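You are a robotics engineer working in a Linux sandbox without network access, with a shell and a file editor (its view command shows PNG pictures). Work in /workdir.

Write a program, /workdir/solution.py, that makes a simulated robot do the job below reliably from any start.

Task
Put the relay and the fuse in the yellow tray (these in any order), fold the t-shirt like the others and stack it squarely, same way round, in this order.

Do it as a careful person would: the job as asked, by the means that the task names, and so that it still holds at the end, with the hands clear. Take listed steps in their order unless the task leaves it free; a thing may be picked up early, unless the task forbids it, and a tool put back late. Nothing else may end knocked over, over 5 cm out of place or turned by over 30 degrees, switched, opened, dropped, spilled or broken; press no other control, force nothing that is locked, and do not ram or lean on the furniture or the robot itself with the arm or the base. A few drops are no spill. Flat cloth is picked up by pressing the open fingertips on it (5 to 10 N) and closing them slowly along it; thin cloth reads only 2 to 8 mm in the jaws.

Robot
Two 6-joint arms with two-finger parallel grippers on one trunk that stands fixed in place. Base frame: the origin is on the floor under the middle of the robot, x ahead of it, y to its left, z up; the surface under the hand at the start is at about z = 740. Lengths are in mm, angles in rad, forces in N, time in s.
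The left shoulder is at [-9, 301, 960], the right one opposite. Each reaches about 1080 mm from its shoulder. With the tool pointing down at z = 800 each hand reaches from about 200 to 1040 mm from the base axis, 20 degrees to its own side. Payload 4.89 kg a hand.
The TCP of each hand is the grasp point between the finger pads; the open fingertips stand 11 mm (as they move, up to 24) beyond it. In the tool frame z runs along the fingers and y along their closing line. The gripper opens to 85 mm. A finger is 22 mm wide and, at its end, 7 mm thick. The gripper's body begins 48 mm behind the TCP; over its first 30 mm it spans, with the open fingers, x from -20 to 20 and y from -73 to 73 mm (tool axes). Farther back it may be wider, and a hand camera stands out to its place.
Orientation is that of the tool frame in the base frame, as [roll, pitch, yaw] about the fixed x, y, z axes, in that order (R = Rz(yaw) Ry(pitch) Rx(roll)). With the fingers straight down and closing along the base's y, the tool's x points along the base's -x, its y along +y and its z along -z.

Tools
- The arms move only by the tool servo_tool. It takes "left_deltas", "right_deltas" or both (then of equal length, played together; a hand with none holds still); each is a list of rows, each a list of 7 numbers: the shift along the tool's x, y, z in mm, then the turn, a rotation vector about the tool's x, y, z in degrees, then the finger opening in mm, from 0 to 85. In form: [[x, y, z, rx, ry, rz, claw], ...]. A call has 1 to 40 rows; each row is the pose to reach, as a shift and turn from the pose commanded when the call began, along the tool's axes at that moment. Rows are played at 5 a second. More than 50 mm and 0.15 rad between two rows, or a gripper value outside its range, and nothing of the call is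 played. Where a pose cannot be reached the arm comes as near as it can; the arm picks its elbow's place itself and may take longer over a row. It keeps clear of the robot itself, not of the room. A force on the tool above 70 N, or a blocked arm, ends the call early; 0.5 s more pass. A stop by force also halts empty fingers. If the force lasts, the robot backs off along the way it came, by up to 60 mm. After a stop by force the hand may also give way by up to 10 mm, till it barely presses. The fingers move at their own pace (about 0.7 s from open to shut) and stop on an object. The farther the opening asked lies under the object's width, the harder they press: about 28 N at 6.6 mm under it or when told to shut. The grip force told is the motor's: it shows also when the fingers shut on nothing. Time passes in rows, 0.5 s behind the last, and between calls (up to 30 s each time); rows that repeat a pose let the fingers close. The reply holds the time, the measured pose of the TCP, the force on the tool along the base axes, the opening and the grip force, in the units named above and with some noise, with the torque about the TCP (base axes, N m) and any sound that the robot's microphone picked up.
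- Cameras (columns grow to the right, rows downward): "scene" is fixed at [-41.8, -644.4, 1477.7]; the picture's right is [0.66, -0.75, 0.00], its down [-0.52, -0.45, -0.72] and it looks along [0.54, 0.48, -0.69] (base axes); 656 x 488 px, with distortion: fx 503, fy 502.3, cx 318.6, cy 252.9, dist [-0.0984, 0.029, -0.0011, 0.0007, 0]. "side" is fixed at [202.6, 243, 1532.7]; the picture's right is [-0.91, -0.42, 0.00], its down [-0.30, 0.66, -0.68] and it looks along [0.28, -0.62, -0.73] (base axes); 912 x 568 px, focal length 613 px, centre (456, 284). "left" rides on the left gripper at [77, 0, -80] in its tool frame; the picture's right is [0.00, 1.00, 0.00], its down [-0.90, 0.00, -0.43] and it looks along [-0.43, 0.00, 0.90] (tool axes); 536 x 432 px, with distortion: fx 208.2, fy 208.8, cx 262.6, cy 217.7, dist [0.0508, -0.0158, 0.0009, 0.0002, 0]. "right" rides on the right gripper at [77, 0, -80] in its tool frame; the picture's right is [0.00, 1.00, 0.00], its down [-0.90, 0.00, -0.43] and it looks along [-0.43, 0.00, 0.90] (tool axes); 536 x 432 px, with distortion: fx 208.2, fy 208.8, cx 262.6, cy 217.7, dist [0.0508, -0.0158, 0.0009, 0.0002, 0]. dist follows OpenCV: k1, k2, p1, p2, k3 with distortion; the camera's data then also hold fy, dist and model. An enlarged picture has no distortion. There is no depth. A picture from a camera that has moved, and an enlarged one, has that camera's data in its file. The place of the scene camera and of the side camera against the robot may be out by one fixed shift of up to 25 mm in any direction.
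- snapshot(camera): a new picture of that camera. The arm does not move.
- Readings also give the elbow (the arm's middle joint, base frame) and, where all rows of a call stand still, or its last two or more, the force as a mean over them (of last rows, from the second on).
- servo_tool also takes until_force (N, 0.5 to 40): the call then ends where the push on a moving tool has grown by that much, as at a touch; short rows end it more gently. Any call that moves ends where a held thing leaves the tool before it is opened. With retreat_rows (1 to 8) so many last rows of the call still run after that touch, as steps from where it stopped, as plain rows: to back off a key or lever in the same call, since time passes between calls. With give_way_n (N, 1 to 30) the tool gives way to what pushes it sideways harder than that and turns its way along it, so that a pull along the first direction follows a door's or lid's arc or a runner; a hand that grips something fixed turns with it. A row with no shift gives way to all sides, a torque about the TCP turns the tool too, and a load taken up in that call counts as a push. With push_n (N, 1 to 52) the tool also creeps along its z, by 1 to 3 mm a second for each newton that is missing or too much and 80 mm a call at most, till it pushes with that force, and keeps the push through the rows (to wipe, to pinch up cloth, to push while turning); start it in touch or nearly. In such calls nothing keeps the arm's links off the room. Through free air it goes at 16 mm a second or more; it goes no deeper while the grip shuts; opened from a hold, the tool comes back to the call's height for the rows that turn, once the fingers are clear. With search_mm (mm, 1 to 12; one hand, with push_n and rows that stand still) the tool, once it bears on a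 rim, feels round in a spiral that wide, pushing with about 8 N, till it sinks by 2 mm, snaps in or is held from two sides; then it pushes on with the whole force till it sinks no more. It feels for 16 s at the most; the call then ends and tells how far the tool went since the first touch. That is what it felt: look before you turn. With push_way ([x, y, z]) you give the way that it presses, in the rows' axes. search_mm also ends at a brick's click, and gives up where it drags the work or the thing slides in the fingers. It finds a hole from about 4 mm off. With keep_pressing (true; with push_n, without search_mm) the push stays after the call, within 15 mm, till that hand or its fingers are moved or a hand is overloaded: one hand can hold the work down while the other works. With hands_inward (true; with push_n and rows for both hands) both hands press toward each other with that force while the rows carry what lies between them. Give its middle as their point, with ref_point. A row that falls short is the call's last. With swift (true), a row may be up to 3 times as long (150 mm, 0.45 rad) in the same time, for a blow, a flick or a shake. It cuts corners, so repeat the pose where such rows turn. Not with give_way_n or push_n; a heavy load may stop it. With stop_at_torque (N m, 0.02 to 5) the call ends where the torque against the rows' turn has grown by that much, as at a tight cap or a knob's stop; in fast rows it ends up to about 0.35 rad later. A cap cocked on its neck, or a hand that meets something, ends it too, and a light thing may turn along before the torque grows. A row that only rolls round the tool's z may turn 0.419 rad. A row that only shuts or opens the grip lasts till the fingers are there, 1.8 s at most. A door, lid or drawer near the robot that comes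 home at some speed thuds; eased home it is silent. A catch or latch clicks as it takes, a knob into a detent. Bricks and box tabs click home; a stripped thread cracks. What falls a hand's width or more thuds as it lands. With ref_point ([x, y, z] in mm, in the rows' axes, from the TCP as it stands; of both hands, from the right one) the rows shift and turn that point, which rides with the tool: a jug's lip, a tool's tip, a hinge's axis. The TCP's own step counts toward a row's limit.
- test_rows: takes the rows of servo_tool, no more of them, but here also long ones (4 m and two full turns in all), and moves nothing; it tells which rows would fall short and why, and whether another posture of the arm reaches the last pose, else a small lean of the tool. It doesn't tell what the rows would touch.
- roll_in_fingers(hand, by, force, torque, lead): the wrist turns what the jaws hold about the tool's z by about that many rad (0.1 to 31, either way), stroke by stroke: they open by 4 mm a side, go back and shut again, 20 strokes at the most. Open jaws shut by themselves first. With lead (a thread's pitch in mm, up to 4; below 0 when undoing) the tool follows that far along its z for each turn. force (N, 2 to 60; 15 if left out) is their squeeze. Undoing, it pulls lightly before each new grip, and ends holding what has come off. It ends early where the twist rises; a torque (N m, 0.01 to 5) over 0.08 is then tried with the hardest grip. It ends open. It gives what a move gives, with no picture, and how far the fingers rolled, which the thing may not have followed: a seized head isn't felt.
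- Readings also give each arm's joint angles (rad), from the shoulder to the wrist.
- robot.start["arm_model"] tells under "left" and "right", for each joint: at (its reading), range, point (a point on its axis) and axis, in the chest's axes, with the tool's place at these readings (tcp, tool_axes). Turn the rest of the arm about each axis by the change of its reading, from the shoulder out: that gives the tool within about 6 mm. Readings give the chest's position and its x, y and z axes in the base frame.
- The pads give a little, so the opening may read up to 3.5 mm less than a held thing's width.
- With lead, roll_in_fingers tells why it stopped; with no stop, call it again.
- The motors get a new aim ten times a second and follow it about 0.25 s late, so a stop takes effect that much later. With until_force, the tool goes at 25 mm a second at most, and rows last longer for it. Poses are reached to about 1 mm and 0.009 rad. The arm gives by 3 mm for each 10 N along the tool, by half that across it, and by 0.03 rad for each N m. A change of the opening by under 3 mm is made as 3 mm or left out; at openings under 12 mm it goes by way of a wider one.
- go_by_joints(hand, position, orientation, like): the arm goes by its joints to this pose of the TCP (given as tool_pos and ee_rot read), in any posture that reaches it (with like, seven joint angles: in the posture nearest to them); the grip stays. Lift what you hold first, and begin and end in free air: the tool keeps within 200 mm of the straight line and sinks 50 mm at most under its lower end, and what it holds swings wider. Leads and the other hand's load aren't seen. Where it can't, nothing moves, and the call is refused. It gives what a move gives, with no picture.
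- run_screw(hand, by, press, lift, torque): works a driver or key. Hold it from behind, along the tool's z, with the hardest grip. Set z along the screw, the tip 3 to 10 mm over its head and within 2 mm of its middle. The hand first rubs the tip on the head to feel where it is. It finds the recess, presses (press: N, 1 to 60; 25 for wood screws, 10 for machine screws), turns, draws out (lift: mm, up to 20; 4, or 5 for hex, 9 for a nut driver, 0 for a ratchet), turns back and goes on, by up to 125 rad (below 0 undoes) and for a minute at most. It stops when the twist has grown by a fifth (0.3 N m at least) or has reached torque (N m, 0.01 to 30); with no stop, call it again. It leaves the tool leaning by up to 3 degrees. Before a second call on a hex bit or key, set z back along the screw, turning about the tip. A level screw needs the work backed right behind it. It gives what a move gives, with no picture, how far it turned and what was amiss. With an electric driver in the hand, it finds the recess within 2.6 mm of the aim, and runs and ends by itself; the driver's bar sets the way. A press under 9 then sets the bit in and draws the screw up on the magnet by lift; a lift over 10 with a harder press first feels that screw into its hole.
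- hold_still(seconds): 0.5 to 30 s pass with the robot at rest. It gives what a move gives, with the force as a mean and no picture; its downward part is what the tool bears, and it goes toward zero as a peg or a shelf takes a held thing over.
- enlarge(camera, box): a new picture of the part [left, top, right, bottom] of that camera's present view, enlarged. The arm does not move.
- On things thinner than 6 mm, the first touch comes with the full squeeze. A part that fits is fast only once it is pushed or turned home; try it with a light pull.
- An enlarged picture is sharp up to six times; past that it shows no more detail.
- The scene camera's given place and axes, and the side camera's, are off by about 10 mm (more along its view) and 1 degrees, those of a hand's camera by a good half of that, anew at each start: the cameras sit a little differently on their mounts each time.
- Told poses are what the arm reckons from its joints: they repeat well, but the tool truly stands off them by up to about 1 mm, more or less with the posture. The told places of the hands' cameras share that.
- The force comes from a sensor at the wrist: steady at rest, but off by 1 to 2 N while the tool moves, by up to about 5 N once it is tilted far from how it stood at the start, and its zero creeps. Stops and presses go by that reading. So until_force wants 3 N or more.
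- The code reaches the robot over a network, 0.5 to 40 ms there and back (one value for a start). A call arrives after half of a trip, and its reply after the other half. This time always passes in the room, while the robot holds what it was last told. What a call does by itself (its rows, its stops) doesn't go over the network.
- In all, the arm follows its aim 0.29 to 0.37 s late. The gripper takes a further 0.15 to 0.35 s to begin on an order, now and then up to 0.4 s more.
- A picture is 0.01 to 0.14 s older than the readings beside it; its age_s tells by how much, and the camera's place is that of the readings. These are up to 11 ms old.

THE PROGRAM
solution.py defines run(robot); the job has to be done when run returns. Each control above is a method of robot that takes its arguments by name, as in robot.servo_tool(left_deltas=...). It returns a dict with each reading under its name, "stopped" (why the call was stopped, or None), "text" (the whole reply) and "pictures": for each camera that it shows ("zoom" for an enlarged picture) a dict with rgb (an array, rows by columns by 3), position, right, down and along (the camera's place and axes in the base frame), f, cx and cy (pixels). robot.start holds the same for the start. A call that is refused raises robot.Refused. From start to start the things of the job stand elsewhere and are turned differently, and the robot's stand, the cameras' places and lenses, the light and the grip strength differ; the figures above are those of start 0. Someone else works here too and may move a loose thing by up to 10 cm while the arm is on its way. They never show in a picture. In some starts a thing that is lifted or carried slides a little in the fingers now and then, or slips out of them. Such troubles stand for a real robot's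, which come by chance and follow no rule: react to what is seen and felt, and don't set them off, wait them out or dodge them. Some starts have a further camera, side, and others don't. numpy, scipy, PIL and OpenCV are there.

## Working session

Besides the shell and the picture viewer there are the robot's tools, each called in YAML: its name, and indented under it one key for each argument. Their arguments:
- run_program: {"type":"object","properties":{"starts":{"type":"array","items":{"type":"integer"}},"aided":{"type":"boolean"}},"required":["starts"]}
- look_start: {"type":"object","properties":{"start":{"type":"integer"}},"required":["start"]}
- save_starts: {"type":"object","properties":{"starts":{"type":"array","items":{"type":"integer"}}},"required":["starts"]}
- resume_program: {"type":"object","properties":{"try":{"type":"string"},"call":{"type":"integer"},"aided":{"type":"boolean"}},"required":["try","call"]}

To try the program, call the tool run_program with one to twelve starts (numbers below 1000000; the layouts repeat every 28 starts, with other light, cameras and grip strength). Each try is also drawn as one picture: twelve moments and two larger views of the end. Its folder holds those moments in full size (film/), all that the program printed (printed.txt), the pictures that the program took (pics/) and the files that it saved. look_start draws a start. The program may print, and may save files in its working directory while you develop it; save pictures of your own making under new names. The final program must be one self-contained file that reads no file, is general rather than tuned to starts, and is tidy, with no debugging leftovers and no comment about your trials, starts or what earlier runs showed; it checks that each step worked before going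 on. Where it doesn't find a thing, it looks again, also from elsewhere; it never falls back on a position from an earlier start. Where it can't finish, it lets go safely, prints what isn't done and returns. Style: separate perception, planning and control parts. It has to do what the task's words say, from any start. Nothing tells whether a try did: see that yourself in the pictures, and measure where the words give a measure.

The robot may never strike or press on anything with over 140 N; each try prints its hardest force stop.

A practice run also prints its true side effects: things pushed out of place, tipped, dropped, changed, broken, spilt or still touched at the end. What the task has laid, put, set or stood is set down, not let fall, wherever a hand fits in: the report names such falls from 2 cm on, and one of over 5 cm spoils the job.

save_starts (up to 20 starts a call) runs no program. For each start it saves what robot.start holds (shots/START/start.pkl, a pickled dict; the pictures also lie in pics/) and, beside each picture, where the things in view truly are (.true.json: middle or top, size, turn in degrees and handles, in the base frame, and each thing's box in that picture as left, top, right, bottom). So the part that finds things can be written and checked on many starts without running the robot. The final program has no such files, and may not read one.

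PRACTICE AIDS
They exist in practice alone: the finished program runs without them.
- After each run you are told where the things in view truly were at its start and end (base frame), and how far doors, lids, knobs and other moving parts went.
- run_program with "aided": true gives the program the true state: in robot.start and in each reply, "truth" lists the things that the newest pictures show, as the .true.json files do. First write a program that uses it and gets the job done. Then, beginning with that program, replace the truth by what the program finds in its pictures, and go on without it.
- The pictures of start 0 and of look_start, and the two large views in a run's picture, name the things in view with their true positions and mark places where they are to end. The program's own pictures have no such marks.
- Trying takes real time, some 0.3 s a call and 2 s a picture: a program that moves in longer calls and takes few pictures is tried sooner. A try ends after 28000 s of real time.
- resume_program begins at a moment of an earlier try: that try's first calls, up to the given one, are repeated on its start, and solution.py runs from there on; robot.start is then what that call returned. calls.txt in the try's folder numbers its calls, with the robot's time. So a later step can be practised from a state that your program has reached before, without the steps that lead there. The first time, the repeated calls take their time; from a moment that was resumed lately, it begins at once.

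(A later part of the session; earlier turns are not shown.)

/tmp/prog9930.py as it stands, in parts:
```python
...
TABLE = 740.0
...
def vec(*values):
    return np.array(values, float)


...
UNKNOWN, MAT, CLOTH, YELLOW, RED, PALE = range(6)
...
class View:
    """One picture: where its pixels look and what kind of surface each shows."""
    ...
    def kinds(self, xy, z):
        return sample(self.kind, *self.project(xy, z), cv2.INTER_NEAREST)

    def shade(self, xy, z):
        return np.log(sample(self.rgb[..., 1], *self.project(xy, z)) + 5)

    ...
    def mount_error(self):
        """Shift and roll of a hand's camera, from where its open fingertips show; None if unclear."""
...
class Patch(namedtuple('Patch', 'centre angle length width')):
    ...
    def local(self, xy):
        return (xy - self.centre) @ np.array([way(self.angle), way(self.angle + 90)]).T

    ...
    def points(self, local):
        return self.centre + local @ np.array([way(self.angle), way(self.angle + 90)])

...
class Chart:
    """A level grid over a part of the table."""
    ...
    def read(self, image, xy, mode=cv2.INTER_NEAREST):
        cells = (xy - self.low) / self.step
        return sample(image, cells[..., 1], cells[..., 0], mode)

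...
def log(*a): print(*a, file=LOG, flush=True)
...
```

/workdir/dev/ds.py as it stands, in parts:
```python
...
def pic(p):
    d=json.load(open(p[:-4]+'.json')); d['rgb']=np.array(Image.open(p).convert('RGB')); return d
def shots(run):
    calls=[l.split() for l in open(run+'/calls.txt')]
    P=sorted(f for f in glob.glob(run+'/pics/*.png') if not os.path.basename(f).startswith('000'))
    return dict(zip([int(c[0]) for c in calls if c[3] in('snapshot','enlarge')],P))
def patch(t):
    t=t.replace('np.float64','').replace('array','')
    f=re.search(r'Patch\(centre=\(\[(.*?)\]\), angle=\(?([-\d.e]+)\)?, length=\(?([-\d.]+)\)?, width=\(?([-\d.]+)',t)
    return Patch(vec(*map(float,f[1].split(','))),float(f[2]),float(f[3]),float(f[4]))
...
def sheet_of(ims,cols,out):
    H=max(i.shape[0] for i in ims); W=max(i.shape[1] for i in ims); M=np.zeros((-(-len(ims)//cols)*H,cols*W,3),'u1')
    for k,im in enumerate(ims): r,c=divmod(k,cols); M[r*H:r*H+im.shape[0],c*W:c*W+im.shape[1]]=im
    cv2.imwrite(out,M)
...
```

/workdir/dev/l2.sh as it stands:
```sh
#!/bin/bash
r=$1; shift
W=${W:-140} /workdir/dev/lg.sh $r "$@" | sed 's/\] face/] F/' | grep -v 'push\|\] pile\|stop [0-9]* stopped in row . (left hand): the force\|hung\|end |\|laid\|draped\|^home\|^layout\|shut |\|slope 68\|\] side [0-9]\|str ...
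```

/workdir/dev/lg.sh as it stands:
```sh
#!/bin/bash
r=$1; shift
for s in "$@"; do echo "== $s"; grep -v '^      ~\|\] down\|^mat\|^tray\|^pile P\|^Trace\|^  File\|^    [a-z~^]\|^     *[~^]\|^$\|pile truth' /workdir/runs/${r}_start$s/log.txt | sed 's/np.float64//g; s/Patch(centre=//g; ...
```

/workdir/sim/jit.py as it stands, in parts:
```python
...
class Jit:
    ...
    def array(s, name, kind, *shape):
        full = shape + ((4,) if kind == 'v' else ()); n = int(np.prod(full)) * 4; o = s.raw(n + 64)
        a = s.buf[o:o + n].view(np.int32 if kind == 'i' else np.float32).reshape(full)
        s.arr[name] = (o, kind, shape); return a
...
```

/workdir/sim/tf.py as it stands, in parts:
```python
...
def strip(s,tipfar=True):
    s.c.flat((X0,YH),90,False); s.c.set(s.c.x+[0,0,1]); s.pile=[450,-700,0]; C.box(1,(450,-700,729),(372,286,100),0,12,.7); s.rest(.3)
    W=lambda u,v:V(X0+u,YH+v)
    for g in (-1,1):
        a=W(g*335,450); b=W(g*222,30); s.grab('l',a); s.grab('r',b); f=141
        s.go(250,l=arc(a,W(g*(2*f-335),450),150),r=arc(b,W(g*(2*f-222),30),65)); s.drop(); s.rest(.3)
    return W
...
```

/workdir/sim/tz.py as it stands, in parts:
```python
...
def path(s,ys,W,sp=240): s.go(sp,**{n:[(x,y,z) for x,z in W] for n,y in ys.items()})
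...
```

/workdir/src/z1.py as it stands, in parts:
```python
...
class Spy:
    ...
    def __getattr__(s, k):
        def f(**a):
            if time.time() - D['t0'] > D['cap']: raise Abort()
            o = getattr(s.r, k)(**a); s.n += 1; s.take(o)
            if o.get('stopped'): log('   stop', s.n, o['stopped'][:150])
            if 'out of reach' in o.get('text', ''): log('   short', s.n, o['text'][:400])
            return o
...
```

```bash
cd /workdir; W=170 dev/l2.sh 020 7 9 21 | grep -v "^ *~\|tray held\|tray set\|truth face"; grep -h "short" runs/020_*/log.txt | grep -v "tuck\|TROUBLE\|Trouble" | cut -c1-420
```

```text
== 7
[#34 t=41.9 r61] parts done |
[#39 t=46.1 r68] berth ([870., 380.]), 0.0 |
[#49 t=62.0 r92] tray ([872.3, 378. ]), -0.6 |
[#54 t=66.4 r101] collar 0.36 44100 ([ 685.4, -358.8]), (79.3) |
[#83 t=116.8 r694] collar 0.39 242334 ([623.6, 211.9]), (-88.6) |
[#83 t=116.8 r694] anew 0.39 -89 corner 0.83 [925.8 210.4] |
[#83 t=116.8 r694] tip left |
[#103 t=149.0 r1139] collar 0.69 220518 ([ 802.5, -315.2]), (139.4) |
[#104 t=149.0 r1141] F True 0.0433 |
[#118 t=170.0 r1390] collar 0.63 274878 ([ 666.1, -398.5]), (92.2) |
[#119 t=170.0 r1391] F True 0.0461 |
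[#119 t=170.0 r1391] flat? 0.0 [678. 654. 637.5] [236. 209.] [-200. -222.5] crease 0.001 |
[#131 t=192.3 r1554] tucked 0.66 ([636.5, -92.1]), (88.8) [360. 360. 363.] crease 0.020 |
[#147 t=233.7 r1627] tucked 0.65 ([636.7, -92. ]), (88.6) [360. 363. 363.] crease 0.026 |
[#163 t=257.3 r1987] stacked [-10.2 -1.3 1.6 1.9] neck 0.040 crease 0.035 0.000 |
[#163 t=257.3 r1987] SUCCESS |
[#192 t=312.6 r2374] collar 0.37 40734 ([549., -2.]), (42.9) |
[#207 t=329.4 r2569] TROUBLE no end of the shirt lies free | L 565 305 905 -21 0 -25 F1,-1,1 g4.8
[#213 t=338.3 r2701] collar 0.31 36729 ([ 608. , -143.6]), (108.1) |
 stop 224 stopped in row 8 (left hand): the held thing left the tool; the commanded pose is now the measured one
[#225 t=363.4 r2944] TROUBLE a move was cut short: stopped in row 8 (left hand): the held thing left the tool; the commanded pose is now the measured one | L 583 80 871 -
e_out(self.take_heap(sheet), 2)
[#232 t=375.1 r3063] collar 0.40 51075 ([ 546.8, -236.2]), (93.1) |
[#261 t=426.3 r3742] collar 0.48 121266 ([534.6, 188.1]), (-142.6) |
[#261 t=426.3 r3742] anew 0.48 -143 corner 0.55 [510. 202.7] |
[#261 t=426.3 r3742] tip right |
 stop 279 stopped in row 10 (right hand): the force on the tool passed its limit at 70 N (the readings are from after the stop); the commanded pose is now the m
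[#280 t=450.2 r4030] TROUBLE a move was cut short: stopped in row 10 (right hand): the force on the tool passed its limit at 70 N (the readings are from after the stop); 
, in shake_anew
[#287 t=461.9 r4153] collar 0.33 47880 ([530.5, -21.3]), (-64.6) |
[#320 t=517.8 r4763] collar 0.49 143136 ([604., 87.]), (-140.2) |
[#320 t=517.8 r4763] anew 0.49 -140 corner 0.58 [ 784.2 -230.4] |
[#320 t=517.8 r4763] tip right |
ABORT
== 9
[#34 t=42.5 r64] parts done |
[#39 t=46.4 r70] berth ([870., 415.]), 0.0 |
[#49 t=64.4 r96] tray ([869.5, 416.1]), -0.3 |
[#54 t=69.2 r107] collar 0.37 46386 ([ 835. , -370.2]), (84.1) |
[#86 t=125.6 r925] collar 0.72 174798 ([ 813.3, -252. ]), (139.3) |
[#87 t=125.6 r926] F True 0.0436 |
[#87 t=125.6 r926] side None |
[#87 t=125.6 r927] anew 0.72 139 corner 0.75 [933.2 137.1] |
[#87 t=125.6 r927] tip right |
[#108 t=159.0 r1283] collar 0.76 207369 ([ 847.3, -348.4]), (127.5) |
[#109 t=159.0 r1284] F False 0.0050 |
[#123 t=181.4 r1506] collar 0.60 284958 ([ 727.9, -401.1]), (87.3) |
[#124 t=181.4 r1507] F True 0.0398 |
[#138 t=203.9 r1737] collar 0.61 245970 ([ 755., -409.]), (93.7) |
[#139 t=203.9 r1739] F True 0.0459 |
[#139 t=203.9 r1739] flat? 0.5 [673.5 651. 631.5] [177.5 167. ] [-218. -243.5] crease 0.003 |
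 short 150 clock: 221.4
left_tool_pos: [918.1, 279.9, 820.5]
left_ee_rot: [-2.644, 0.084, -3.119]
left_contact_force: [-1.6, 0.3, -0.5]
left_moment: [-0.07, -0.17, 0.09]
left_finger_gap: 28.1
left_grip_force: 0.1
left_joint angles: [-0.131, 1.031, 0.0, 0.929, 1.984, 1.066, -0.122]
left_elbow: [422.0, 461.2, 1178.1]
right_tool_pos: [575.0, 264.4, 814.5]
right_ee_rot: [-2.882, 0.085, -3.128]
right_contact_forc
[#151 t=221.4 r1979] TROUBLE a move was cut short: out of reach | L 918 280 820 0 5 -28 F-2,0,-0 g28.1 R 575 264 814 0 5 -15 F1,-0,0 g28.1
[#155 t=230.6 r1997] collar 0.52 142893 ([ 715.3, -101.9]), (90.0) |
[#156 t=230.6 r1998] F True 0.0403 |
[#156 t=230.6 r1998] side None |
[#156 t=230.6 r1998] anew 0.52 90 corner 0.68 [962.7 267.2] |
[#156 t=230.6 r1998] tip right |
[#177 t=266.3 r2422] collar 0.62 168192 ([ 739.1, -321.4]), (129.2) |
[#178 t=266.3 r2423] F False 0.0148 |
[#192 t=288.3 r2657] collar 0.48 124425 ([ 723.6, -405.7]), (84.2) |
[#192 t=288.3 r2657] anew 0.48 84 corner 0.45 [ 917.6 -246.7] |
[#192 t=288.3 r2657] tip right |
[#212 t=322.3 r3009] collar 0.49 192222 ([ 715.7, -383.6]), (118.7) |
[#213 t=322.3 r3010] F True 0.0297 |
[#227 t=343.6 r3279] collar 0.47 137529 ([ 579.4, -352.5]), (67.7) |
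[#227 t=343.6 r3279] anew 0.47 68 corner 0.58 [ 940.6 -351.4] |
[#227 t=343.6 r3279] tip right |
[#249 t=380.7 r3772] collar 0.73 151182 ([ 680.9, -385.6]), (115.4) |
[#250 t=380.7 r3773] F True 0.0366 |
[#264 t=402.1 r4018] collar 0.61 228393 ([ 744. , -394.2]), (88.6) |
[#265 t=402.1 r4019] F True 0.0503 |
[#265 t=402.1 r4019] flat? 0.0 [580.5 586.5 610.5] [200. 176.] [-189.5 -209. ] crease 0.104 |
[#279 t=425.5 r4305] collar 0.62 237915 ([ 752.7, -394.6]), (88.0) |
[#280 t=425.5 r4306] F True 0.0450 |
[#280 t=425.5 r4306] flat? 0.5 [610.5 621. 607.5] [212. 176.] [-188. -215.] crease 0.089 |
[#294 t=449.0 r4551] collar 0.62 231471 ([ 745.2, -390.2]), (86.6) |
[#295 t=449.0 r4552] F True 0.0487 |
[#295 t=449.0 r4552] flat? 1.0 [594. 610.5 591. ] [213.5 173. ] [-185. -210.5] crease 0.067 |
[#295 t=449.0 r4552] anew 0.51 87 corner 0.73 [996.3 182.1] |
[#295 t=449.0 r4552] tip right |
[#316 t=483.9 r4992] collar 0.55 170388 ([ 593.1, -437.3]), (115.4) |
[#317 t=483.9 r4993] F False 0.0023 |
ABORT
== 21
[#34 t=38.9 r59] parts done |
[#39 t=42.9 r66] berth ([830., 365.]), 0.0 |
[#49 t=57.1 r88] tray ([829.5, 367.2]), 0.0 |
[#54 t=61.5 r97] collar 0.33 49563 ([ 764.3, -272.5]), (66.3) |
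[#86 t=111.1 r808] collar 0.69 188523 ([ 846.5, -320.5]), (125.1) |
[#87 t=111.1 r810] F True 0.0375 |
[#101 t=131.6 r1038] collar 0.55 250380 ([ 678.4, -415.9]), (90.7) |
[#102 t=131.6 r1039] F True 0.0409 |
[#102 t=131.6 r1039] flat? 0.0 [589.5 639. 634.5] [170. 168.5] [-236. -260.] crease 0.005 |
[#115 t=152.2 r1287] collar 0.59 270540 ([ 729.3, -421.4]), (89.9) |
[#116 t=152.2 r1288] F True 0.0401 |
[#116 t=152.2 r1288] flat? 0.5 [675. 672. 675.] [227. 227.] [-186.5 -204.5] crease 0.010 |
 short 127 clock: 168.3
left_tool_pos: [889.9, 267.5, 861.6]
left_ee_rot: [-2.646, 0.115, 3.112]
left_contact_force: [1.0, 0.2, 0.1]
left_moment: [-0.04, 0.12, -0.1]
left_finger_gap: 28.0
left_grip_force: 0.1
left_joint angles: [-0.12, 0.913, 0.0, 1.049, 1.997, 1.065, -0.171]
left_elbow: [395.0, 454.1, 1219.9]
right_tool_pos: [527.8, 256.8, 826.9]
right_ee_rot: [-2.792, -0.005, -3.138]
right_contact_force: [
[#128 t=168.3 r1455] TROUBLE a move was cut short: out of reach | L 890 268 862 -3 5 -29 F1,0,0 g28.0 R 528 257 827 0 -0 -20 F0,-1,-0 g28.3
[#132 t=177.0 r1469] collar 0.53 148959 ([861.4, -97.8]), (107.1) |
[#133 t=177.0 r1470] F False 0.0064 |
[#133 t=177.0 r1470] side None |
[#133 t=177.0 r1470] anew 0.53 107 corner 0.73 [938.3 257.9] |
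[#133 t=177.0 r1470] tip right |
 stop 148 stopped in row 10 (right hand): the held thing left the tool; the commanded pose is now the measured one
[#149 t=201.8 r1834] TROUBLE a move was cut short: stopped in row 10 (right hand): the held thing left the tool; the commanded pose is now the measured one | L 1038 197 1
[#156 t=213.5 r2071] collar 0.34 47340 ([ 771.9, -203.8]), (144.9) |
[#175 t=238.3 r2452] TROUBLE a move was cut short: stopped in row 3 (left hand): the force on the tool passed its limit at 70 N (the readings are from after the stop); th
[#182 t=249.2 r2550] collar 0.42 83412 ([786. , 58.4]), (-158.3) |
 stop 202 stopped in row 8 (right hand): the held thing left the tool; the commanded pose is now the measured one
[#203 t=280.2 r2851] TROUBLE a move was cut short: stopped in row 8 (right hand): the held thing left the tool; the commanded pose is now the measured one | L 647 295 870
_out(self.take_heap(sheet), 2)
[#210 t=292.8 r2994] collar 0.33 49851 ([ 723.4, -150.7]), (63.1) |
[#242 t=346.5 r3749] collar 0.43 134955 ([571.2, 305.3]), (-102.9) |
[#242 t=346.5 r3750] anew 0.43 -103 corner 0.40 [822.4 1.7] |
[#242 t=346.5 r3750] tip right |
[#263 t=380.1 r4092] collar 0.44 162162 ([645.7, 249.5]), (-109.2) |
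[#263 t=380.1 r4093] anew 0.44 -109 corner 0.85 [951.8 48.8] |
[#263 t=380.1 r4093] tip left |
[#284 t=413.0 r4430] collar 0.49 257094 ([ 589.1, -419. ]), (83.2) |
[#285 t=413.0 r4431] F False 0.0104 |
[#300 t=435.4 r4624] collar 0.55 265779 ([ 698.7, -399.5]), (97.2) |
[#301 t=435.4 r4625] F True 0.0357 |
[#315 t=456.9 r4921] collar 0.59 252828 ([ 718.2, -411. ]), (87.9) |
[#316 t=456.9 r4922] F True 0.0406 |
[#316 t=456.9 r4922] flat? 0.5 [666. 658.5 663. ] [219.5 219.5] [-167. -191.] crease 0.123 |
ABORT
   short 127 clock: 168.3
   short 150 clock: 221.4
```

```bash
cd /workdir; cat dev/ends.py; python3 dev/ends.py 020 0 7 20 4; grep -A28 "short 127" runs/020_start21/log.txt | cut -c1-300 | tail -14; grep -n "" runs/020_start21/calls.txt | sed -n 125,129p | cut -c1-600
```

```text
import sys,re,glob,os
sys.path.insert(0,'/workdir/dev')
from t_end import *
def shots(run):
    calls=[l.split() for l in open(run+'/calls.txt')]
    P=sorted(f for f in glob.glob(run+'/pics/*.png') if not os.path.basename(f).startswith('000'))
    return dict(zip([int(c[0]) for c in calls if c[3] in('snapshot','enlarge')],P))
ims=[]
for s in sys.argv[2:]:
    run='/workdir/runs/%s_start%s'%(sys.argv[1],s); S=shots(run); L=open(run+'/log.txt').read().split('\n'); F=None; P=None
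    for i,l in enumerate(L):
        m=re.match(r'\[#(\d+) [^\]]*\] (.*)',l)
        if not m: continue
        n,t=int(m[1]),m[2]
        f=re.search(r'Patch\(centre=\(\[(.*?)\]\), angle=\(?([-\d.]+)',t)
        def loc(F):
            if not L[i+1].strip().startswith('~'): return ''
            c=np.array([[float(x) for x in w.split(',')] for w in L[i+1].split()[1:6]]); return ' '.join('%.0f,%.0f'%tuple(p) for p in F.local(c[:,:2]))
        if t.startswith('flat?'): flat=t[:90]
        if t.startswith('pile '): P=Patch(vec(*map(float,f[1].split(','))),float(f[2]),372,286)
        if t.startswith('tucked'): F=Patch(vec(*map(float,f[1].split(','))),float(f[2]),0,0); tk=t[t.index('width=0)')+9:]+loc(F)
        if t.startswith('shut'): sh=t
        if t.startswith('stacked'):
            if 'pile truth' in L[i+2]: c=eval(L[i+2].split('truth')[1])[0]; P=Patch(vec(*c[0]),c[1],372,286)
            print(s,flat,'\n  ',tk,'\n  ',sh,'\n  ',t[:70],loc(Patch(P.point(186,0),P.angle+180,0,0)))
            z=[p for k,p in S.items() if n-3<=k<=n and 'zoom' in p][-1]; im=top(z,P,PILE_TOP+14,m=60)[:,:406]; im=im.copy(); cv2.putText(im,'%s #%d'%(s,n),(4,16),0,.6,(0,0,0),2); ims.append(im)
while len(ims)%4: ims.append(ims[0]*0)
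cv2.imwrite('/workdir/view/a.jpg',np.vstack([np.hstack(ims[i:i+4]) for i in range(0,len(ims),4)]))
0 flat? 0.0 [678.  664.5 651. ] [237.5 225.5] [-203. -236.] crease 0.021 | 
   [364.5 363.  361.5] crease 0.016 |74,-269 45,209 137,245 107,-150 15,0 
   shut | L 439 -0 769 -89 0 -0 F-2,-0,4 g7.1 R 443 -231 771 91 -0 0 F-3,0,7 g5.6 
   stacked [-10.7  11.4  -2.3   2.8] neck 0.043 crease 0.074 0.013 | 105,42 58,51 145,-50 161,57 9,2
7 flat? 0.0 [678.  654.  637.5] [236. 209.] [-200.  -222.5] crease 0.001 | 
   [360. 363. 363.] crease 0.026 |112,-249 58,213 176,244 104,-177 20,-2 
   shut | L 527 248 769 -91 -0 -0 F-2,0,3 g6.4 R 521 13 769 -91 -0 -0 F-1,1,3 g5.9 
   stacked [-10.2  -1.3   1.6   1.9] neck 0.040 crease 0.035 0.000 | 64,-1 59,62 156,-20 129,66 22,2
20 flat? 0.5 [673.5 675.  666. ] [234.5 237.5] [-210.5 -233. ] crease 0.029 | 
   [360. 360. 360.] crease 0.036 |58,-187 58,214 169,255 99,-175 20,1 
   shut | L 410 241 766 -91 -0 -0 F-1,0,6 g6.0 R 405 6 771 89 0 0 F-1,1,4 g7.6 
   stacked [-8.8  0.3 -1.5  0.7] neck 0.042 crease 0.080 0.002 | 45,-33 63,53 162,-38 132,66 15,8
  File "solution.py", line 1906, in fold_and_stack
    return self.attempt()
           ~~~~~~~~~~~~^^
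  File "solution.py", line 1898, in attempt
    sheet, frame, _ = self.sight_tucked(self.tuck_hem(*self.unfold(sheet)))
                                        ~~~~~~~~~~~~~^^^^^^^^^^^^^^^^^^^^^
  File "solution.py", line 1845, in tuck_hem
    self.lay(held, up, down, 260)
    ~~~~~~~~^^^^^^^^^^^^^^^^^^^^^
  File "solution.py", line 1576, in lay
    self.let_go(HANDS, 28)
    ~~~~~~~~~~~^^^^^^^^^^^
  File "solution.py", line 1586, in let_go
    self.hands.run(rows)
125:125 165.9 s servo_tool
126:126 165.9 s snapshot
127:127 168.3 s servo_tool
128:128 168.3 s snapshot
129:129 170.5 s servo_toolTraceback (most recent call last):
  File "/workdir/dev/ends.py", line 20, in <module>
    if t.startswith('pile '): P=Patch(vec(*map(float,f[1].split(','))),float(f[2]),372,286)
                                                     ~^^^
TypeError: 'NoneType' object is not subscriptable
```

View /workdir/view/a.jpg

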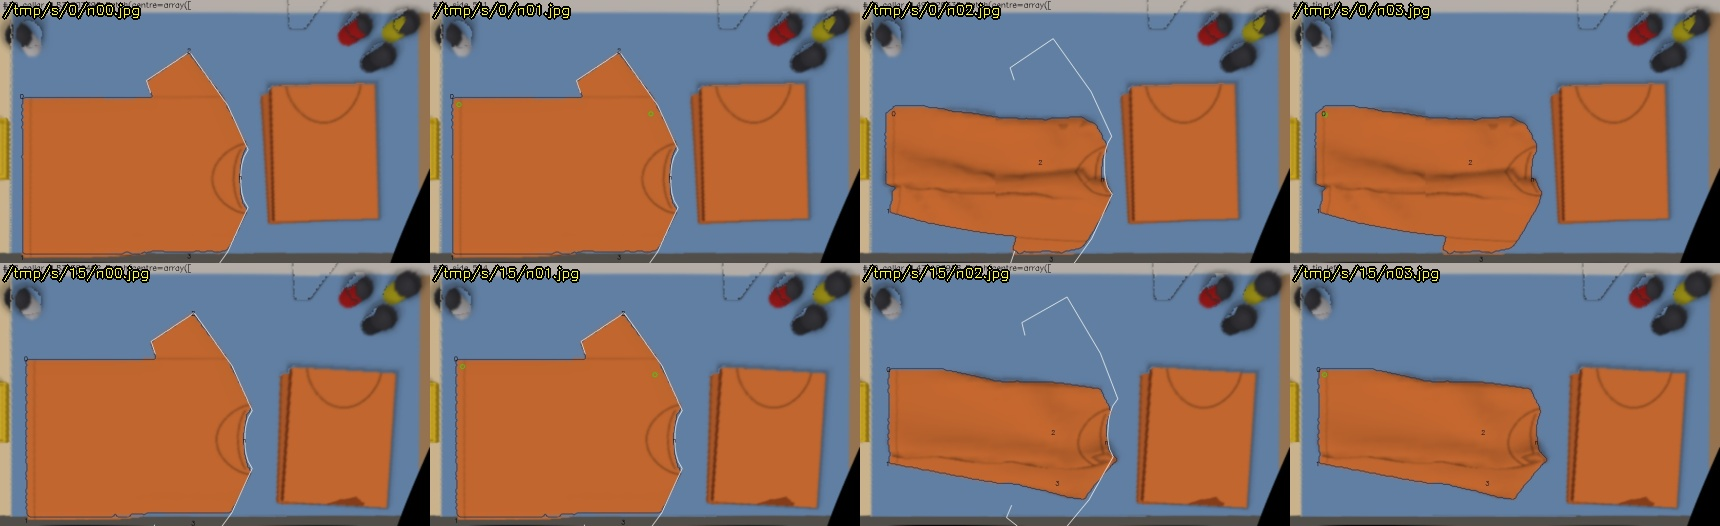

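```bash
cd /workdir; sed -i "s/if t.startswith('pile '): P=/if t.startswith('pile P'): P=/" dev/ends.py; python3 dev/ends.py 020 0 7 20 4 | tail -4; sed -i "s/log('   short', s.n, o\['text'\]\[:400\])/log('   short', s.n, [l for l in o['text'].split(chr(10)) if 'reach' in l])/" src/z1.py; grep -n "laid\|hung2" runs/020_start21/log.txt runs/020_start9/log.txt | sed -n '3,6p;15,22p' | cut -c1-200
```

```text
4 flat? 0.5 [678.  678.  679.5] [231.5 228.5] [-219.5 -237.5] crease 0.000 | 
   [360.  361.5 361.5] crease 0.043 |86,-243 55,194 152,252 124,-246 17,-3 
   shut | L 500 249 769 -92 -0 -0 F-2,0,4 g7.2 R 493 14 766 88 0 0 F-1,0,4 g4.0 
   stacked [-16.9  -4.8  60.6  -4.6] neck 0.038 crease 0.075 0.010 | 239,55 253,-67 143,-34 165,63 20,-9
runs/020_start21/log.txt:58:[#109 t=144.2 real=1198] hung2 | L 335 174 1341 -87 0 0 F-0,0,-0 g3.5 R 305 -328 1341 93 0 0 F1,1,-1 g5.2
runs/020_start21/log.txt:60:[#111 t=147.6 real=1253] laid | L 910 174 776 -87 0 0 F-1,0,-0 g3.5 R 880 -328 776 93 0 0 F-1,-0,1 g5.2
runs/020_start21/log.txt:71:[#124 t=162.7 real=1381] hung2 | L 881 -118 1104 -4 38 -18 F1,-1,0 g2.8 R 532 -124 1110 0 0 0 F0,0,-1 g3.5
runs/020_start21/log.txt:73:[#126 t=165.9 real=1427] laid | L 894 245 777 -4 5 -29 F1,-1,2 g2.8 R 532 242 779 0 0 -20 F0,-1,0 g3.1
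runs/020_start9/log.txt:91:[#147 t=215.6 real=1870] hung2 | L 908 -104 1102 0 44 -20 F-4,0,-1 g3.6 R 583 -111 1110 0 0 0 F1,-0,-1 g4.0
runs/020_start9/log.txt:93:[#149 t=219.0 real=1942] laid | L 923 258 777 0 5 -29 F-2,-0,0 g4.0 R 582 254 779 0 4 -16 F1,-1,1 g4.0
runs/020_start9/log.txt:159:[#186 t=280.2 real=2561] hung2 | L 949 161 1329 -84 59 -8 F-4,-0,-1 g3.6 R 951 -319 1332 -84 52 -2 F-0,3,-0 g3.1
runs/020_start9/log.txt:161:[#188 t=283.7 real=2611] laid | L 570 159 776 -84 0 0 F1,-0,0 g3.6 R 570 -320 776 -84 0 0 F2,0,1 g3.1
runs/020_start9/log.txt:189:[#221 t=335.2 real=3172] hung2 | L 382 231 1341 -94 0 0 F0,-0,-1 g4.3 R 348 -319 1341 -94 0 0 F1,1,-0 g3.1
runs/020_start9/log.txt:191:[#223 t=338.8 real=3247] laid | L 955 232 776 -94 4 -0 F-1,0,0 g4.3 R 923 -319 776 -94 0 0 F-0,-0,0 g3.1
runs/020_start9/log.txt:219:[#258 t=393.6 real=3936] hung2 | L 382 221 1341 -95 0 0 F0,1,-1 g4.8 R 348 -319 1341 -95 0 0 F1,1,-0 g3.6
runs/020_start9/log.txt:221:[#260 t=397.2 real=3988] laid | L 955 221 776 -95 4 -0 F-1,0,-1 g4.8 R 923 -319 776 -95 0 0 F-1,-0,-0 g3.6
```

View /workdir/view/a.jpg

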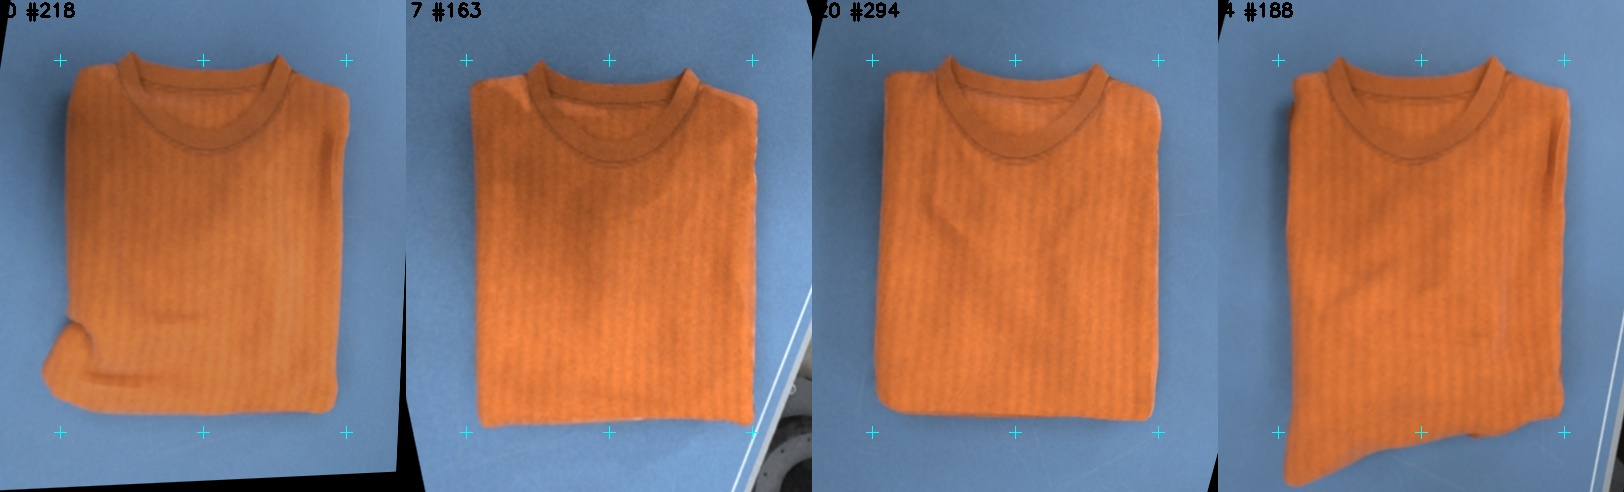

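```bash
cd /workdir; cat > dev/jtab.py <<'E'
import re,glob,sys
sys.path.insert(0,'/workdir/dev')
from ds import *
for run in sorted(glob.glob('/workdir/runs/0*_start*')):
    if not os.path.exists(run+'/log.txt') or int(run.split('/')[-1][:3])<int(sys.argv[1]): continue
    L=open(run+'/log.txt').read().split('\n'); F=None; st=False
    for i,l in enumerate(L):
        m=re.match(r'\[#(\d+) [^\]]*\] (.*)',l)
        if not m: continue
        t=m[2]
        def loc(F,j=None):
            j=i+1
            if not L[j].strip().startswith('~'): return ''
            c=np.array([[float(x) for x in w.split(',')] for w in L[j].split()[1:6]]); return ' '.join('%.0f,%.0f'%tuple(p) for p in F.local(c[:,:2])[:4])
        if t.startswith('tucked') and 'Patch' in t: F=patch(t); tk=loc(F)
        if t.startswith('stack '): st=True; print(run[-11:],'tucked',tk)
        if st and t.startswith(('down','shut')):
            hs=re.findall(r'([LR]) (-?\d+) (-?\d+) (\d+) (-?\d+) (-?\d+) (-?\d+) F(\S+) g(\S+)',t)
            print('    ',t[:4],' | '.join('%s %s z%s lean%s,%s F%s g%s'%(h[0],F.local(vec(float(h[1]),float(h[2]))).round(),h[3],h[5],h[6],h[7],h[8]) for h in hs))
        if st and t.startswith('hung2'): print('     hung',re.findall(r'g\d\S*',t),L[i+1].strip()[:90])
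        if t.startswith(('stacked','TROUBLE')) and st: st=False; print('     =>',t[:64])
E
python3 dev/jtab.py 17
```

```text
018_start18 tucked 77,-243 74,233 177,244 113,-204
     down L [338. 140.] z765 lean0,-0 F-0,0,5 g43.2 | R [ 92. 140.] z762 lean0,-0 F-1,-0,7 g43.7
     shut L [337. 118.] z769 lean0,-0 F-1,-0,3 g6.5 | R [ 92. 118.] z766 lean0,-0 F-1,0,4 g6.5
018_start18 tucked 77,-243 74,233 177,244 113,-204
018_start18 tucked 77,-243 74,233 177,244 113,-204
     => stacked [-15.8  -7.2   2.    9.6] |
018_start22 tucked 108,-212 148,190 129,131 183,-217
     down L [324. 140.] z765 lean-0,-0 F-0,0,6 g44.4 | R [ 92. 140.] z767 lean-0,-0 F-2,-2,9 g44.0
     shut L [324. 118.] z769 lean-0,-0 F-1,-0,3 g5.2 | R [ 92. 118.] z771 lean-0,-0 F-3,-0,6 g8.0
018_start22 tucked 108,-212 148,190 129,131 183,-217
018_start22 tucked 108,-212 148,190 129,131 183,-217
     => stacked [-16.7   5.8  -0.6  67.7] |
018_start22 tucked 108,-212 148,190 129,131 183,-217
     down L [-123.   28.] z809 lean0,-0 F-0,1,5 g45.6 | R [-328.  -82.] z812 lean0,-0 F-1,-0,5 g45.6
     shut L [-113.    9.] z813 lean0,-0 F-1,-2,2 g6.4 | R [-317. -102.] z816 lean0,-0 F-3,-1,3 g3.2
018_start22 tucked 108,-212 148,190 129,131 183,-217
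018_start22 tucked 108,-212 148,190 129,131 183,-217
     => stacked [-13.9  10.5  55.7   5.8] |
019_start12 tucked 177,-212 168,180 166,210 135,-175
     down L [366. 140.] z765 lean0,-0 F0,1,6 g42.0 | R [ 92. 140.] z762 lean0,-0 F-1,-1,7 g44.0
     shut L [366. 118.] z769 lean0,-0 F0,-0,2 g3.6 | R [ 92. 118.] z766 lean0,-0 F-1,1,3 g4.1
     hung ['g2', 'g3.6', 'g4.1'] ~ 529,-284,859 500,-263,1042 536,-478,1139 561,-477,840 572,-616,1185 top 1346
     => stacked [-7.6 -2.5 94.8  0.9] neck 0.050 crease 0.156 0.029 |
019_start12 tucked 163,-221 158,130 141,150 118,-269
     down L [351. 140.] z765 lean0,0 F1,1,5 g44.0 | R [ 92. 140.] z762 lean0,0 F-1,-1,6 g45.6
     shut L [351. 118.] z769 lean0,0 F-1,1,3 g3.6 | R [ 92. 118.] z766 lean0,0 F-1,0,3 g3.6
     hung ['g2', 'g3.6', 'g3.2'] ~ 508,-350,849 481,-308,1024 588,-488,1139 639,-498,847 649,-632,1190 top 1344
     => stacked [-12.3  -1.6  84.5  -1. ] neck 0.052 crease 0.139 0.013 
019_start15 tucked 109,-184 150,223 163,248 118,-179
     down L [363. 140.] z765 lean0,-0 F-0,0,4 g42.9 | R [ 92. 140.] z762 lean0,-0 F0,0,11 g44.1
     shut L [363. 118.] z769 lean0,-0 F-2,-1,2 g5.1 | R [ 92. 118.] z766 lean0,-0 F-3,0,9 g5.1
     hung ['g2', 'g4.8', 'g5.1'] ~ 516,-733,992 520,-693,1248 489,-651,1139 526,-629,853 555,-776,1196 top 1347
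     => stacked [-9.3  2.7 20.7  7.1] neck 0.050 crease 0.076 0.000 |
/019_start2 tucked 137,-232 117,141 119,165 115,-161
     down L [347. 140.] z765 lean0,0 F-2,-0,6 g43.7 | R [ 92. 140.] z765 lean0,0 F-0,-0,7 g45.2
     shut L [346. 118.] z769 lean0,0 F-2,-1,4 g2.7 | R [ 92. 118.] z769 lean0,0 F-1,1,4 g3.9
     hung ['g2', 'g2.7', 'g3.9'] ~ 583,-585,961 602,-567,1320 551,-536,1160 595,-524,859 622,-652,1195 top 1349
     => stacked [-16.   13.    7.7   5.4] neck 0.027 crease 0.113 0.011 
/019_start5 tucked 167,-227 86,206 170,234 102,-147
     down L [343. 140.] z762 lean-0,-0 F-1,1,10 g44.4 | R [ 92. 140.] z765 lean-0,-0 F0,-0,4 g43.9
     shut L [343. 118.] z766 lean-0,-0 F-2,-0,8 g4.3 | R [ 92. 118.] z769 lean-0,-0 F-1,0,0 g4.3
     hung ['g2', 'g3.6', 'g4.3'] ~ 392,-540,944 462,-591,1256 428,-536,1137 451,-533,853 477,-660,1210 top 1341
     => stacked [-7.9 -2.5 19.9  0.5] neck 0.057 crease 0.067 0.005 |
/019_start6 tucked 94,-225 89,217 194,305 110,-129
     down L [356. 140.] z763 lean0,-0 F1,0,5 g43.6 | R [ 92. 140.] z762 lean0,-0 F-2,-0,7 g43.6
     shut L [356. 118.] z768 lean0,-0 F-1,-1,4 g6.9 | R [ 92. 118.] z766 lean0,-0 F-1,1,4 g5.0
     hung ['g2', 'g5.3', 'g4.3'] ~ 504,-399,871 456,-320,1049 491,-509,1139 537,-507,855 557,-647,1198 top 1343
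     => stacked [ 1.   7.1 40.7 -3.9] neck 0.049 crease 0.064 0.005 |
/020_start0 tucked 74,-269 45,209 137,245 107,-150
     down L [341. 140.] z765 lean0,-0 F0,1,5 g43.5 | R [111. 140.] z767 lean-0,0 F-1,-1,10 g44.0
     shut L [342. 118.] z769 lean0,-0 F-2,-0,4 g7.1 | R [111. 118.] z771 lean-0,0 F-3,0,7 g5.6
     hung ['g2', 'g5.2', 'g4.8'] ~ 507,-685,923 552,-720,1250 501,-632,1137 549,-613,848 576,-748,1199 top 1343
     => stacked [-10.7  11.4  -2.3   2.8] neck 0.043 crease 0.074 0.013 
020_start20 tucked 58,-187 58,214 169,255 99,-175
     down L [337. 140.] z762 lean-0,-0 F-0,1,7 g44.4 | R [103. 140.] z767 lean0,0 F-2,0,6 g44.0
     shut L [337. 118.] z766 lean-0,-0 F-1,0,6 g6.0 | R [102. 118.] z771 lean0,0 F-1,1,4 g7.6
     hung ['g2', 'g4.8', 'g7.2'] ~ 524,-479,966 513,-473,1248 473,-372,1139 509,-399,853 540,-511,1208 top 1346
     => stacked [-8.8  0.3 -1.5  0.7] neck 0.042 crease 0.080 0.002 |
/020_start4 tucked 86,-243 55,194 152,252 124,-246
     down L [337. 140.] z765 lean-0,-0 F-1,2,7 g44.4 | R [102. 140.] z762 lean0,0 F-1,-1,7 g44.9
     shut L [337. 118.] z769 lean-0,-0 F-2,0,4 g7.2 | R [102. 118.] z766 lean0,0 F-1,0,4 g4.0
     hung ['g2', 'g6.0', 'g4.0'] ~ 458,-264,861 402,-219,1036 427,-365,1143 480,-347,834 485,-486,1185 top 1340
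     => stacked [-16.9  -4.8  60.6  -4.6] neck 0.038 crease 0.075 0.010 
/020_start7 tucked 112,-249 58,213 176,244 104,-177
     down L [337. 140.] z765 lean-0,-0 F1,-1,6 g43.1 | R [102. 140.] z765 lean-0,-0 F0,-1,5 g45.1
     shut L [337. 118.] z769 lean-0,-0 F-2,0,3 g6.4 | R [102. 118.] z769 lean-0,-0 F-1,1,3 g5.9
     hung ['g2', 'g5.3', 'g5.3'] ~ 618,-498,923 603,-511,1257 546,-421,1143 602,-430,845 631,-541,1202 top 1347
     => stacked [-10.2  -1.3   1.6   1.9] neck 0.040 crease 0.035 0.000 
```

```bash
cd /workdir; cat > dev/tucks.py <<'E'
import sys; sys.path.insert(0,'/workdir/dev')
from ds import *
ims=[]
for run in sys.argv[1:]:
    run='/workdir/runs/'+run; S=shots(run); L=open(run+'/log.txt').read().split('\n')
    for i,l in enumerate(L):
        m=re.match(r'\[#(\d+) [^\]]*\] (tucked.*)',l)
        if not m or not any(' stack ' in x for x in L[i+1:i+4]): continue
        n=int(m[1]); F=patch(m[2]); p=S[n]; e=View(pic(p)).mount_error(); v=View(pic(p),np.zeros(4) if e is None else e)
        loc=Chart((-30,-270),(400,330),1.4).xy; sh=v.shade(F.points(loc),TABLE+8); hp=sh-cv2.GaussianBlur(sh,(0,0),22)
        k=v.kinds(F.points(loc),TABLE+8)==CLOTH; w=cv2.GaussianBlur(k.astype('f4'),(0,0),22)+1e-3; hp=cv2.GaussianBlur(sh,(0,0),1.5)-cv2.GaussianBlur(sh*k,(0,0),22)/w
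        im=cv2.cvtColor((np.clip(128+hp*900,0,255)*k).astype('u1'),cv2.COLOR_GRAY2BGR); px=lambda a,b:(int((b+270)/1.4),int((a+30)/1.4))
        if L[i+1].strip().startswith('~'):
            c=F.local(np.array([[float(x) for x in w.split(',')] for w in L[i+1].split()[1:6]])[:,:2])
            for j,q in enumerate(c[:4]): cv2.circle(im,px(*q),4,(0,0,255) if j<2 else (255,100,0),2)
        cv2.line(im,px(102,118),px(102,162),(0,255,0),1); cv2.putText(im,run[-11:],(3,14),0,.5,(0,255,255)); ims.append(im)
sheet_of(ims,4,'/workdir/view/a.jpg')
E
python3 dev/tucks.py 020_start0 020_start7 020_start20 020_start4 018_start18 019_start6 019_start5 019_start15 019_start12 019_start2
```

```text
(no output)
```

View /workdir/view/a.jpg

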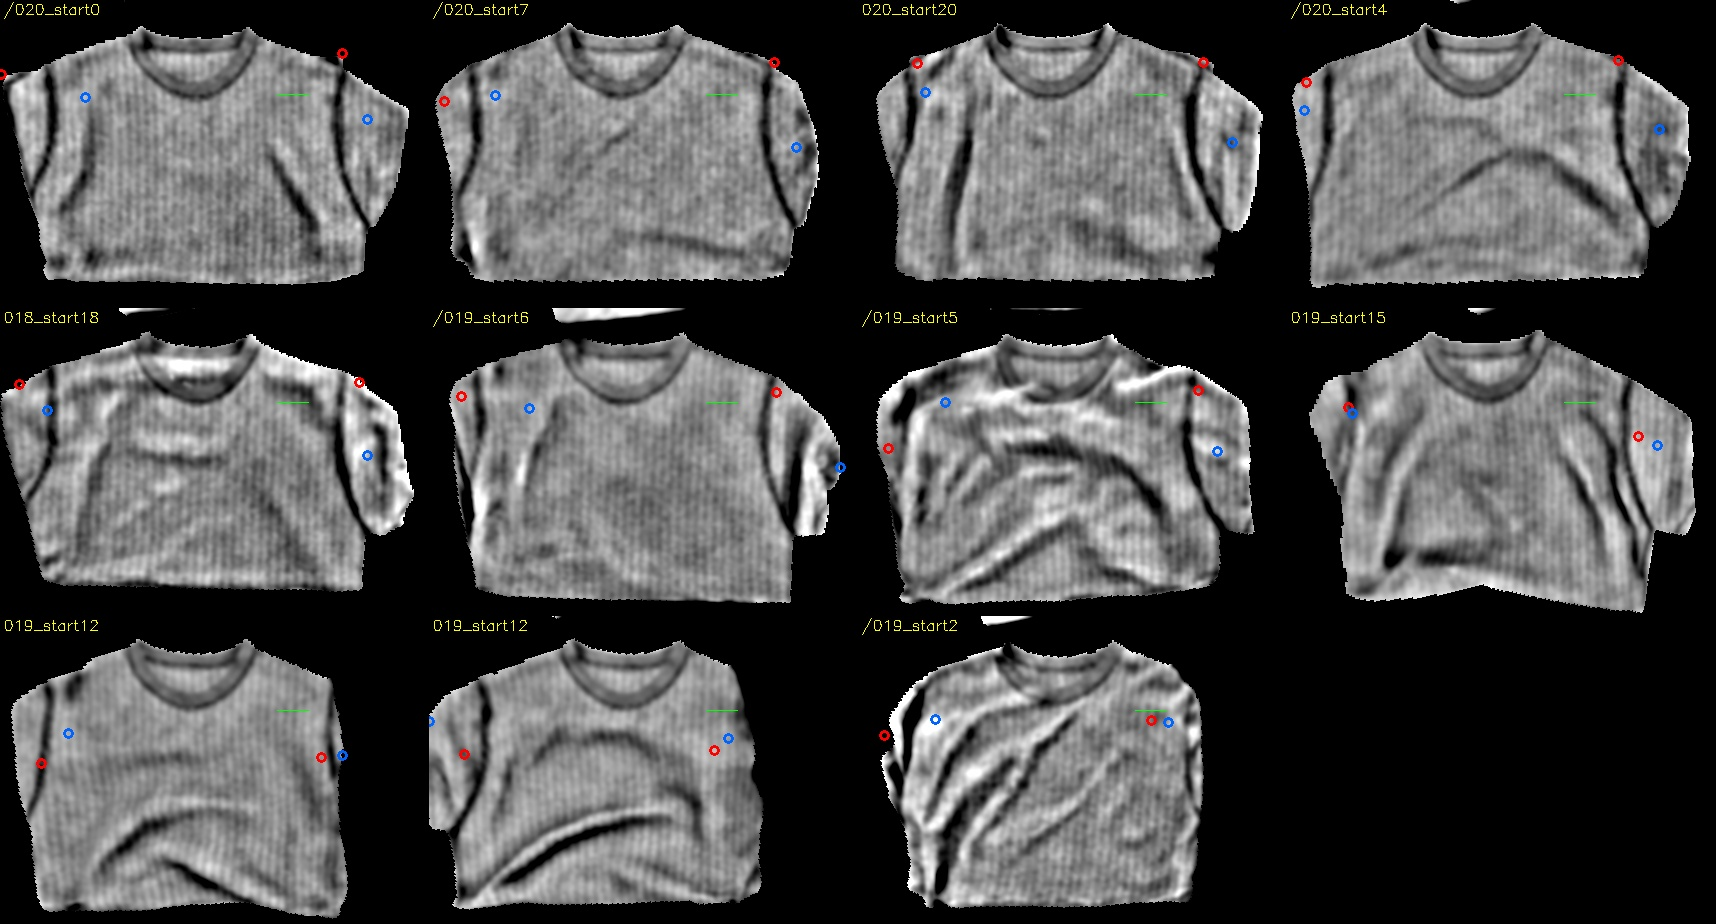

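```bash
cd /workdir; cat dev/pick.py; cat > dev/seq.py <<'E'
import sys; sys.path.insert(0,'/workdir/dev')
from ds import *
ims=[]
for run in sys.argv[2:]:
    run='/workdir/runs/'+run; k=0
    for l in open(run+'/log.txt'):
        m=re.match(r'\[#(\d+) [^\]]*\] (\w+)(.*)',l)
        if not m: continue
        if m[2] in('end','tip','collar','tucked','stacked','side','tuck'):
            f=run+'/n%02d.jpg'%k; k+=1
            if re.fullmatch(sys.argv[1],m[2]) and os.path.exists(f):
                im=cv2.imread(f)[20:-10,10:680]; im=cv2.resize(im,None,fx=.37,fy=.37,interpolation=cv2.INTER_AREA); t='%s #%s %s%s'%(run.split('start')[1],m[1],m[2],m[3][:6].split('|')[0])
                cv2.putText(im,t,(3,13),0,.45,(0,0,0),3); cv2.putText(im,t,(3,13),0,.45,(255,255,255),1); ims.append(im)
sheet_of(ims,7,'/workdir/view/a.jpg'); print(len(ims))
E
python3 dev/seq.py 'end|tip|collar' 020_start20 020_start4
```

```text
import sys,re,glob
# prints overlay files of a run whose log line matches a pattern
run,pat=sys.argv[1],sys.argv[2]; k=0
for l in open(run+'/log.txt'):
    m=re.match(r'\[#\d+ [^\]]*\] (\w+\??) ?(\S*)',l)
    if not m: continue
    w,n=m.groups()
    if w in('end','tip','collar','tucked','stacked') or (w in('side','tuck') and n not in('hung','laid')):
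        if re.fullmatch(pat,w): print(f'{run}/n{k:02d}.jpg',end=' ')
        k+=1
51
```

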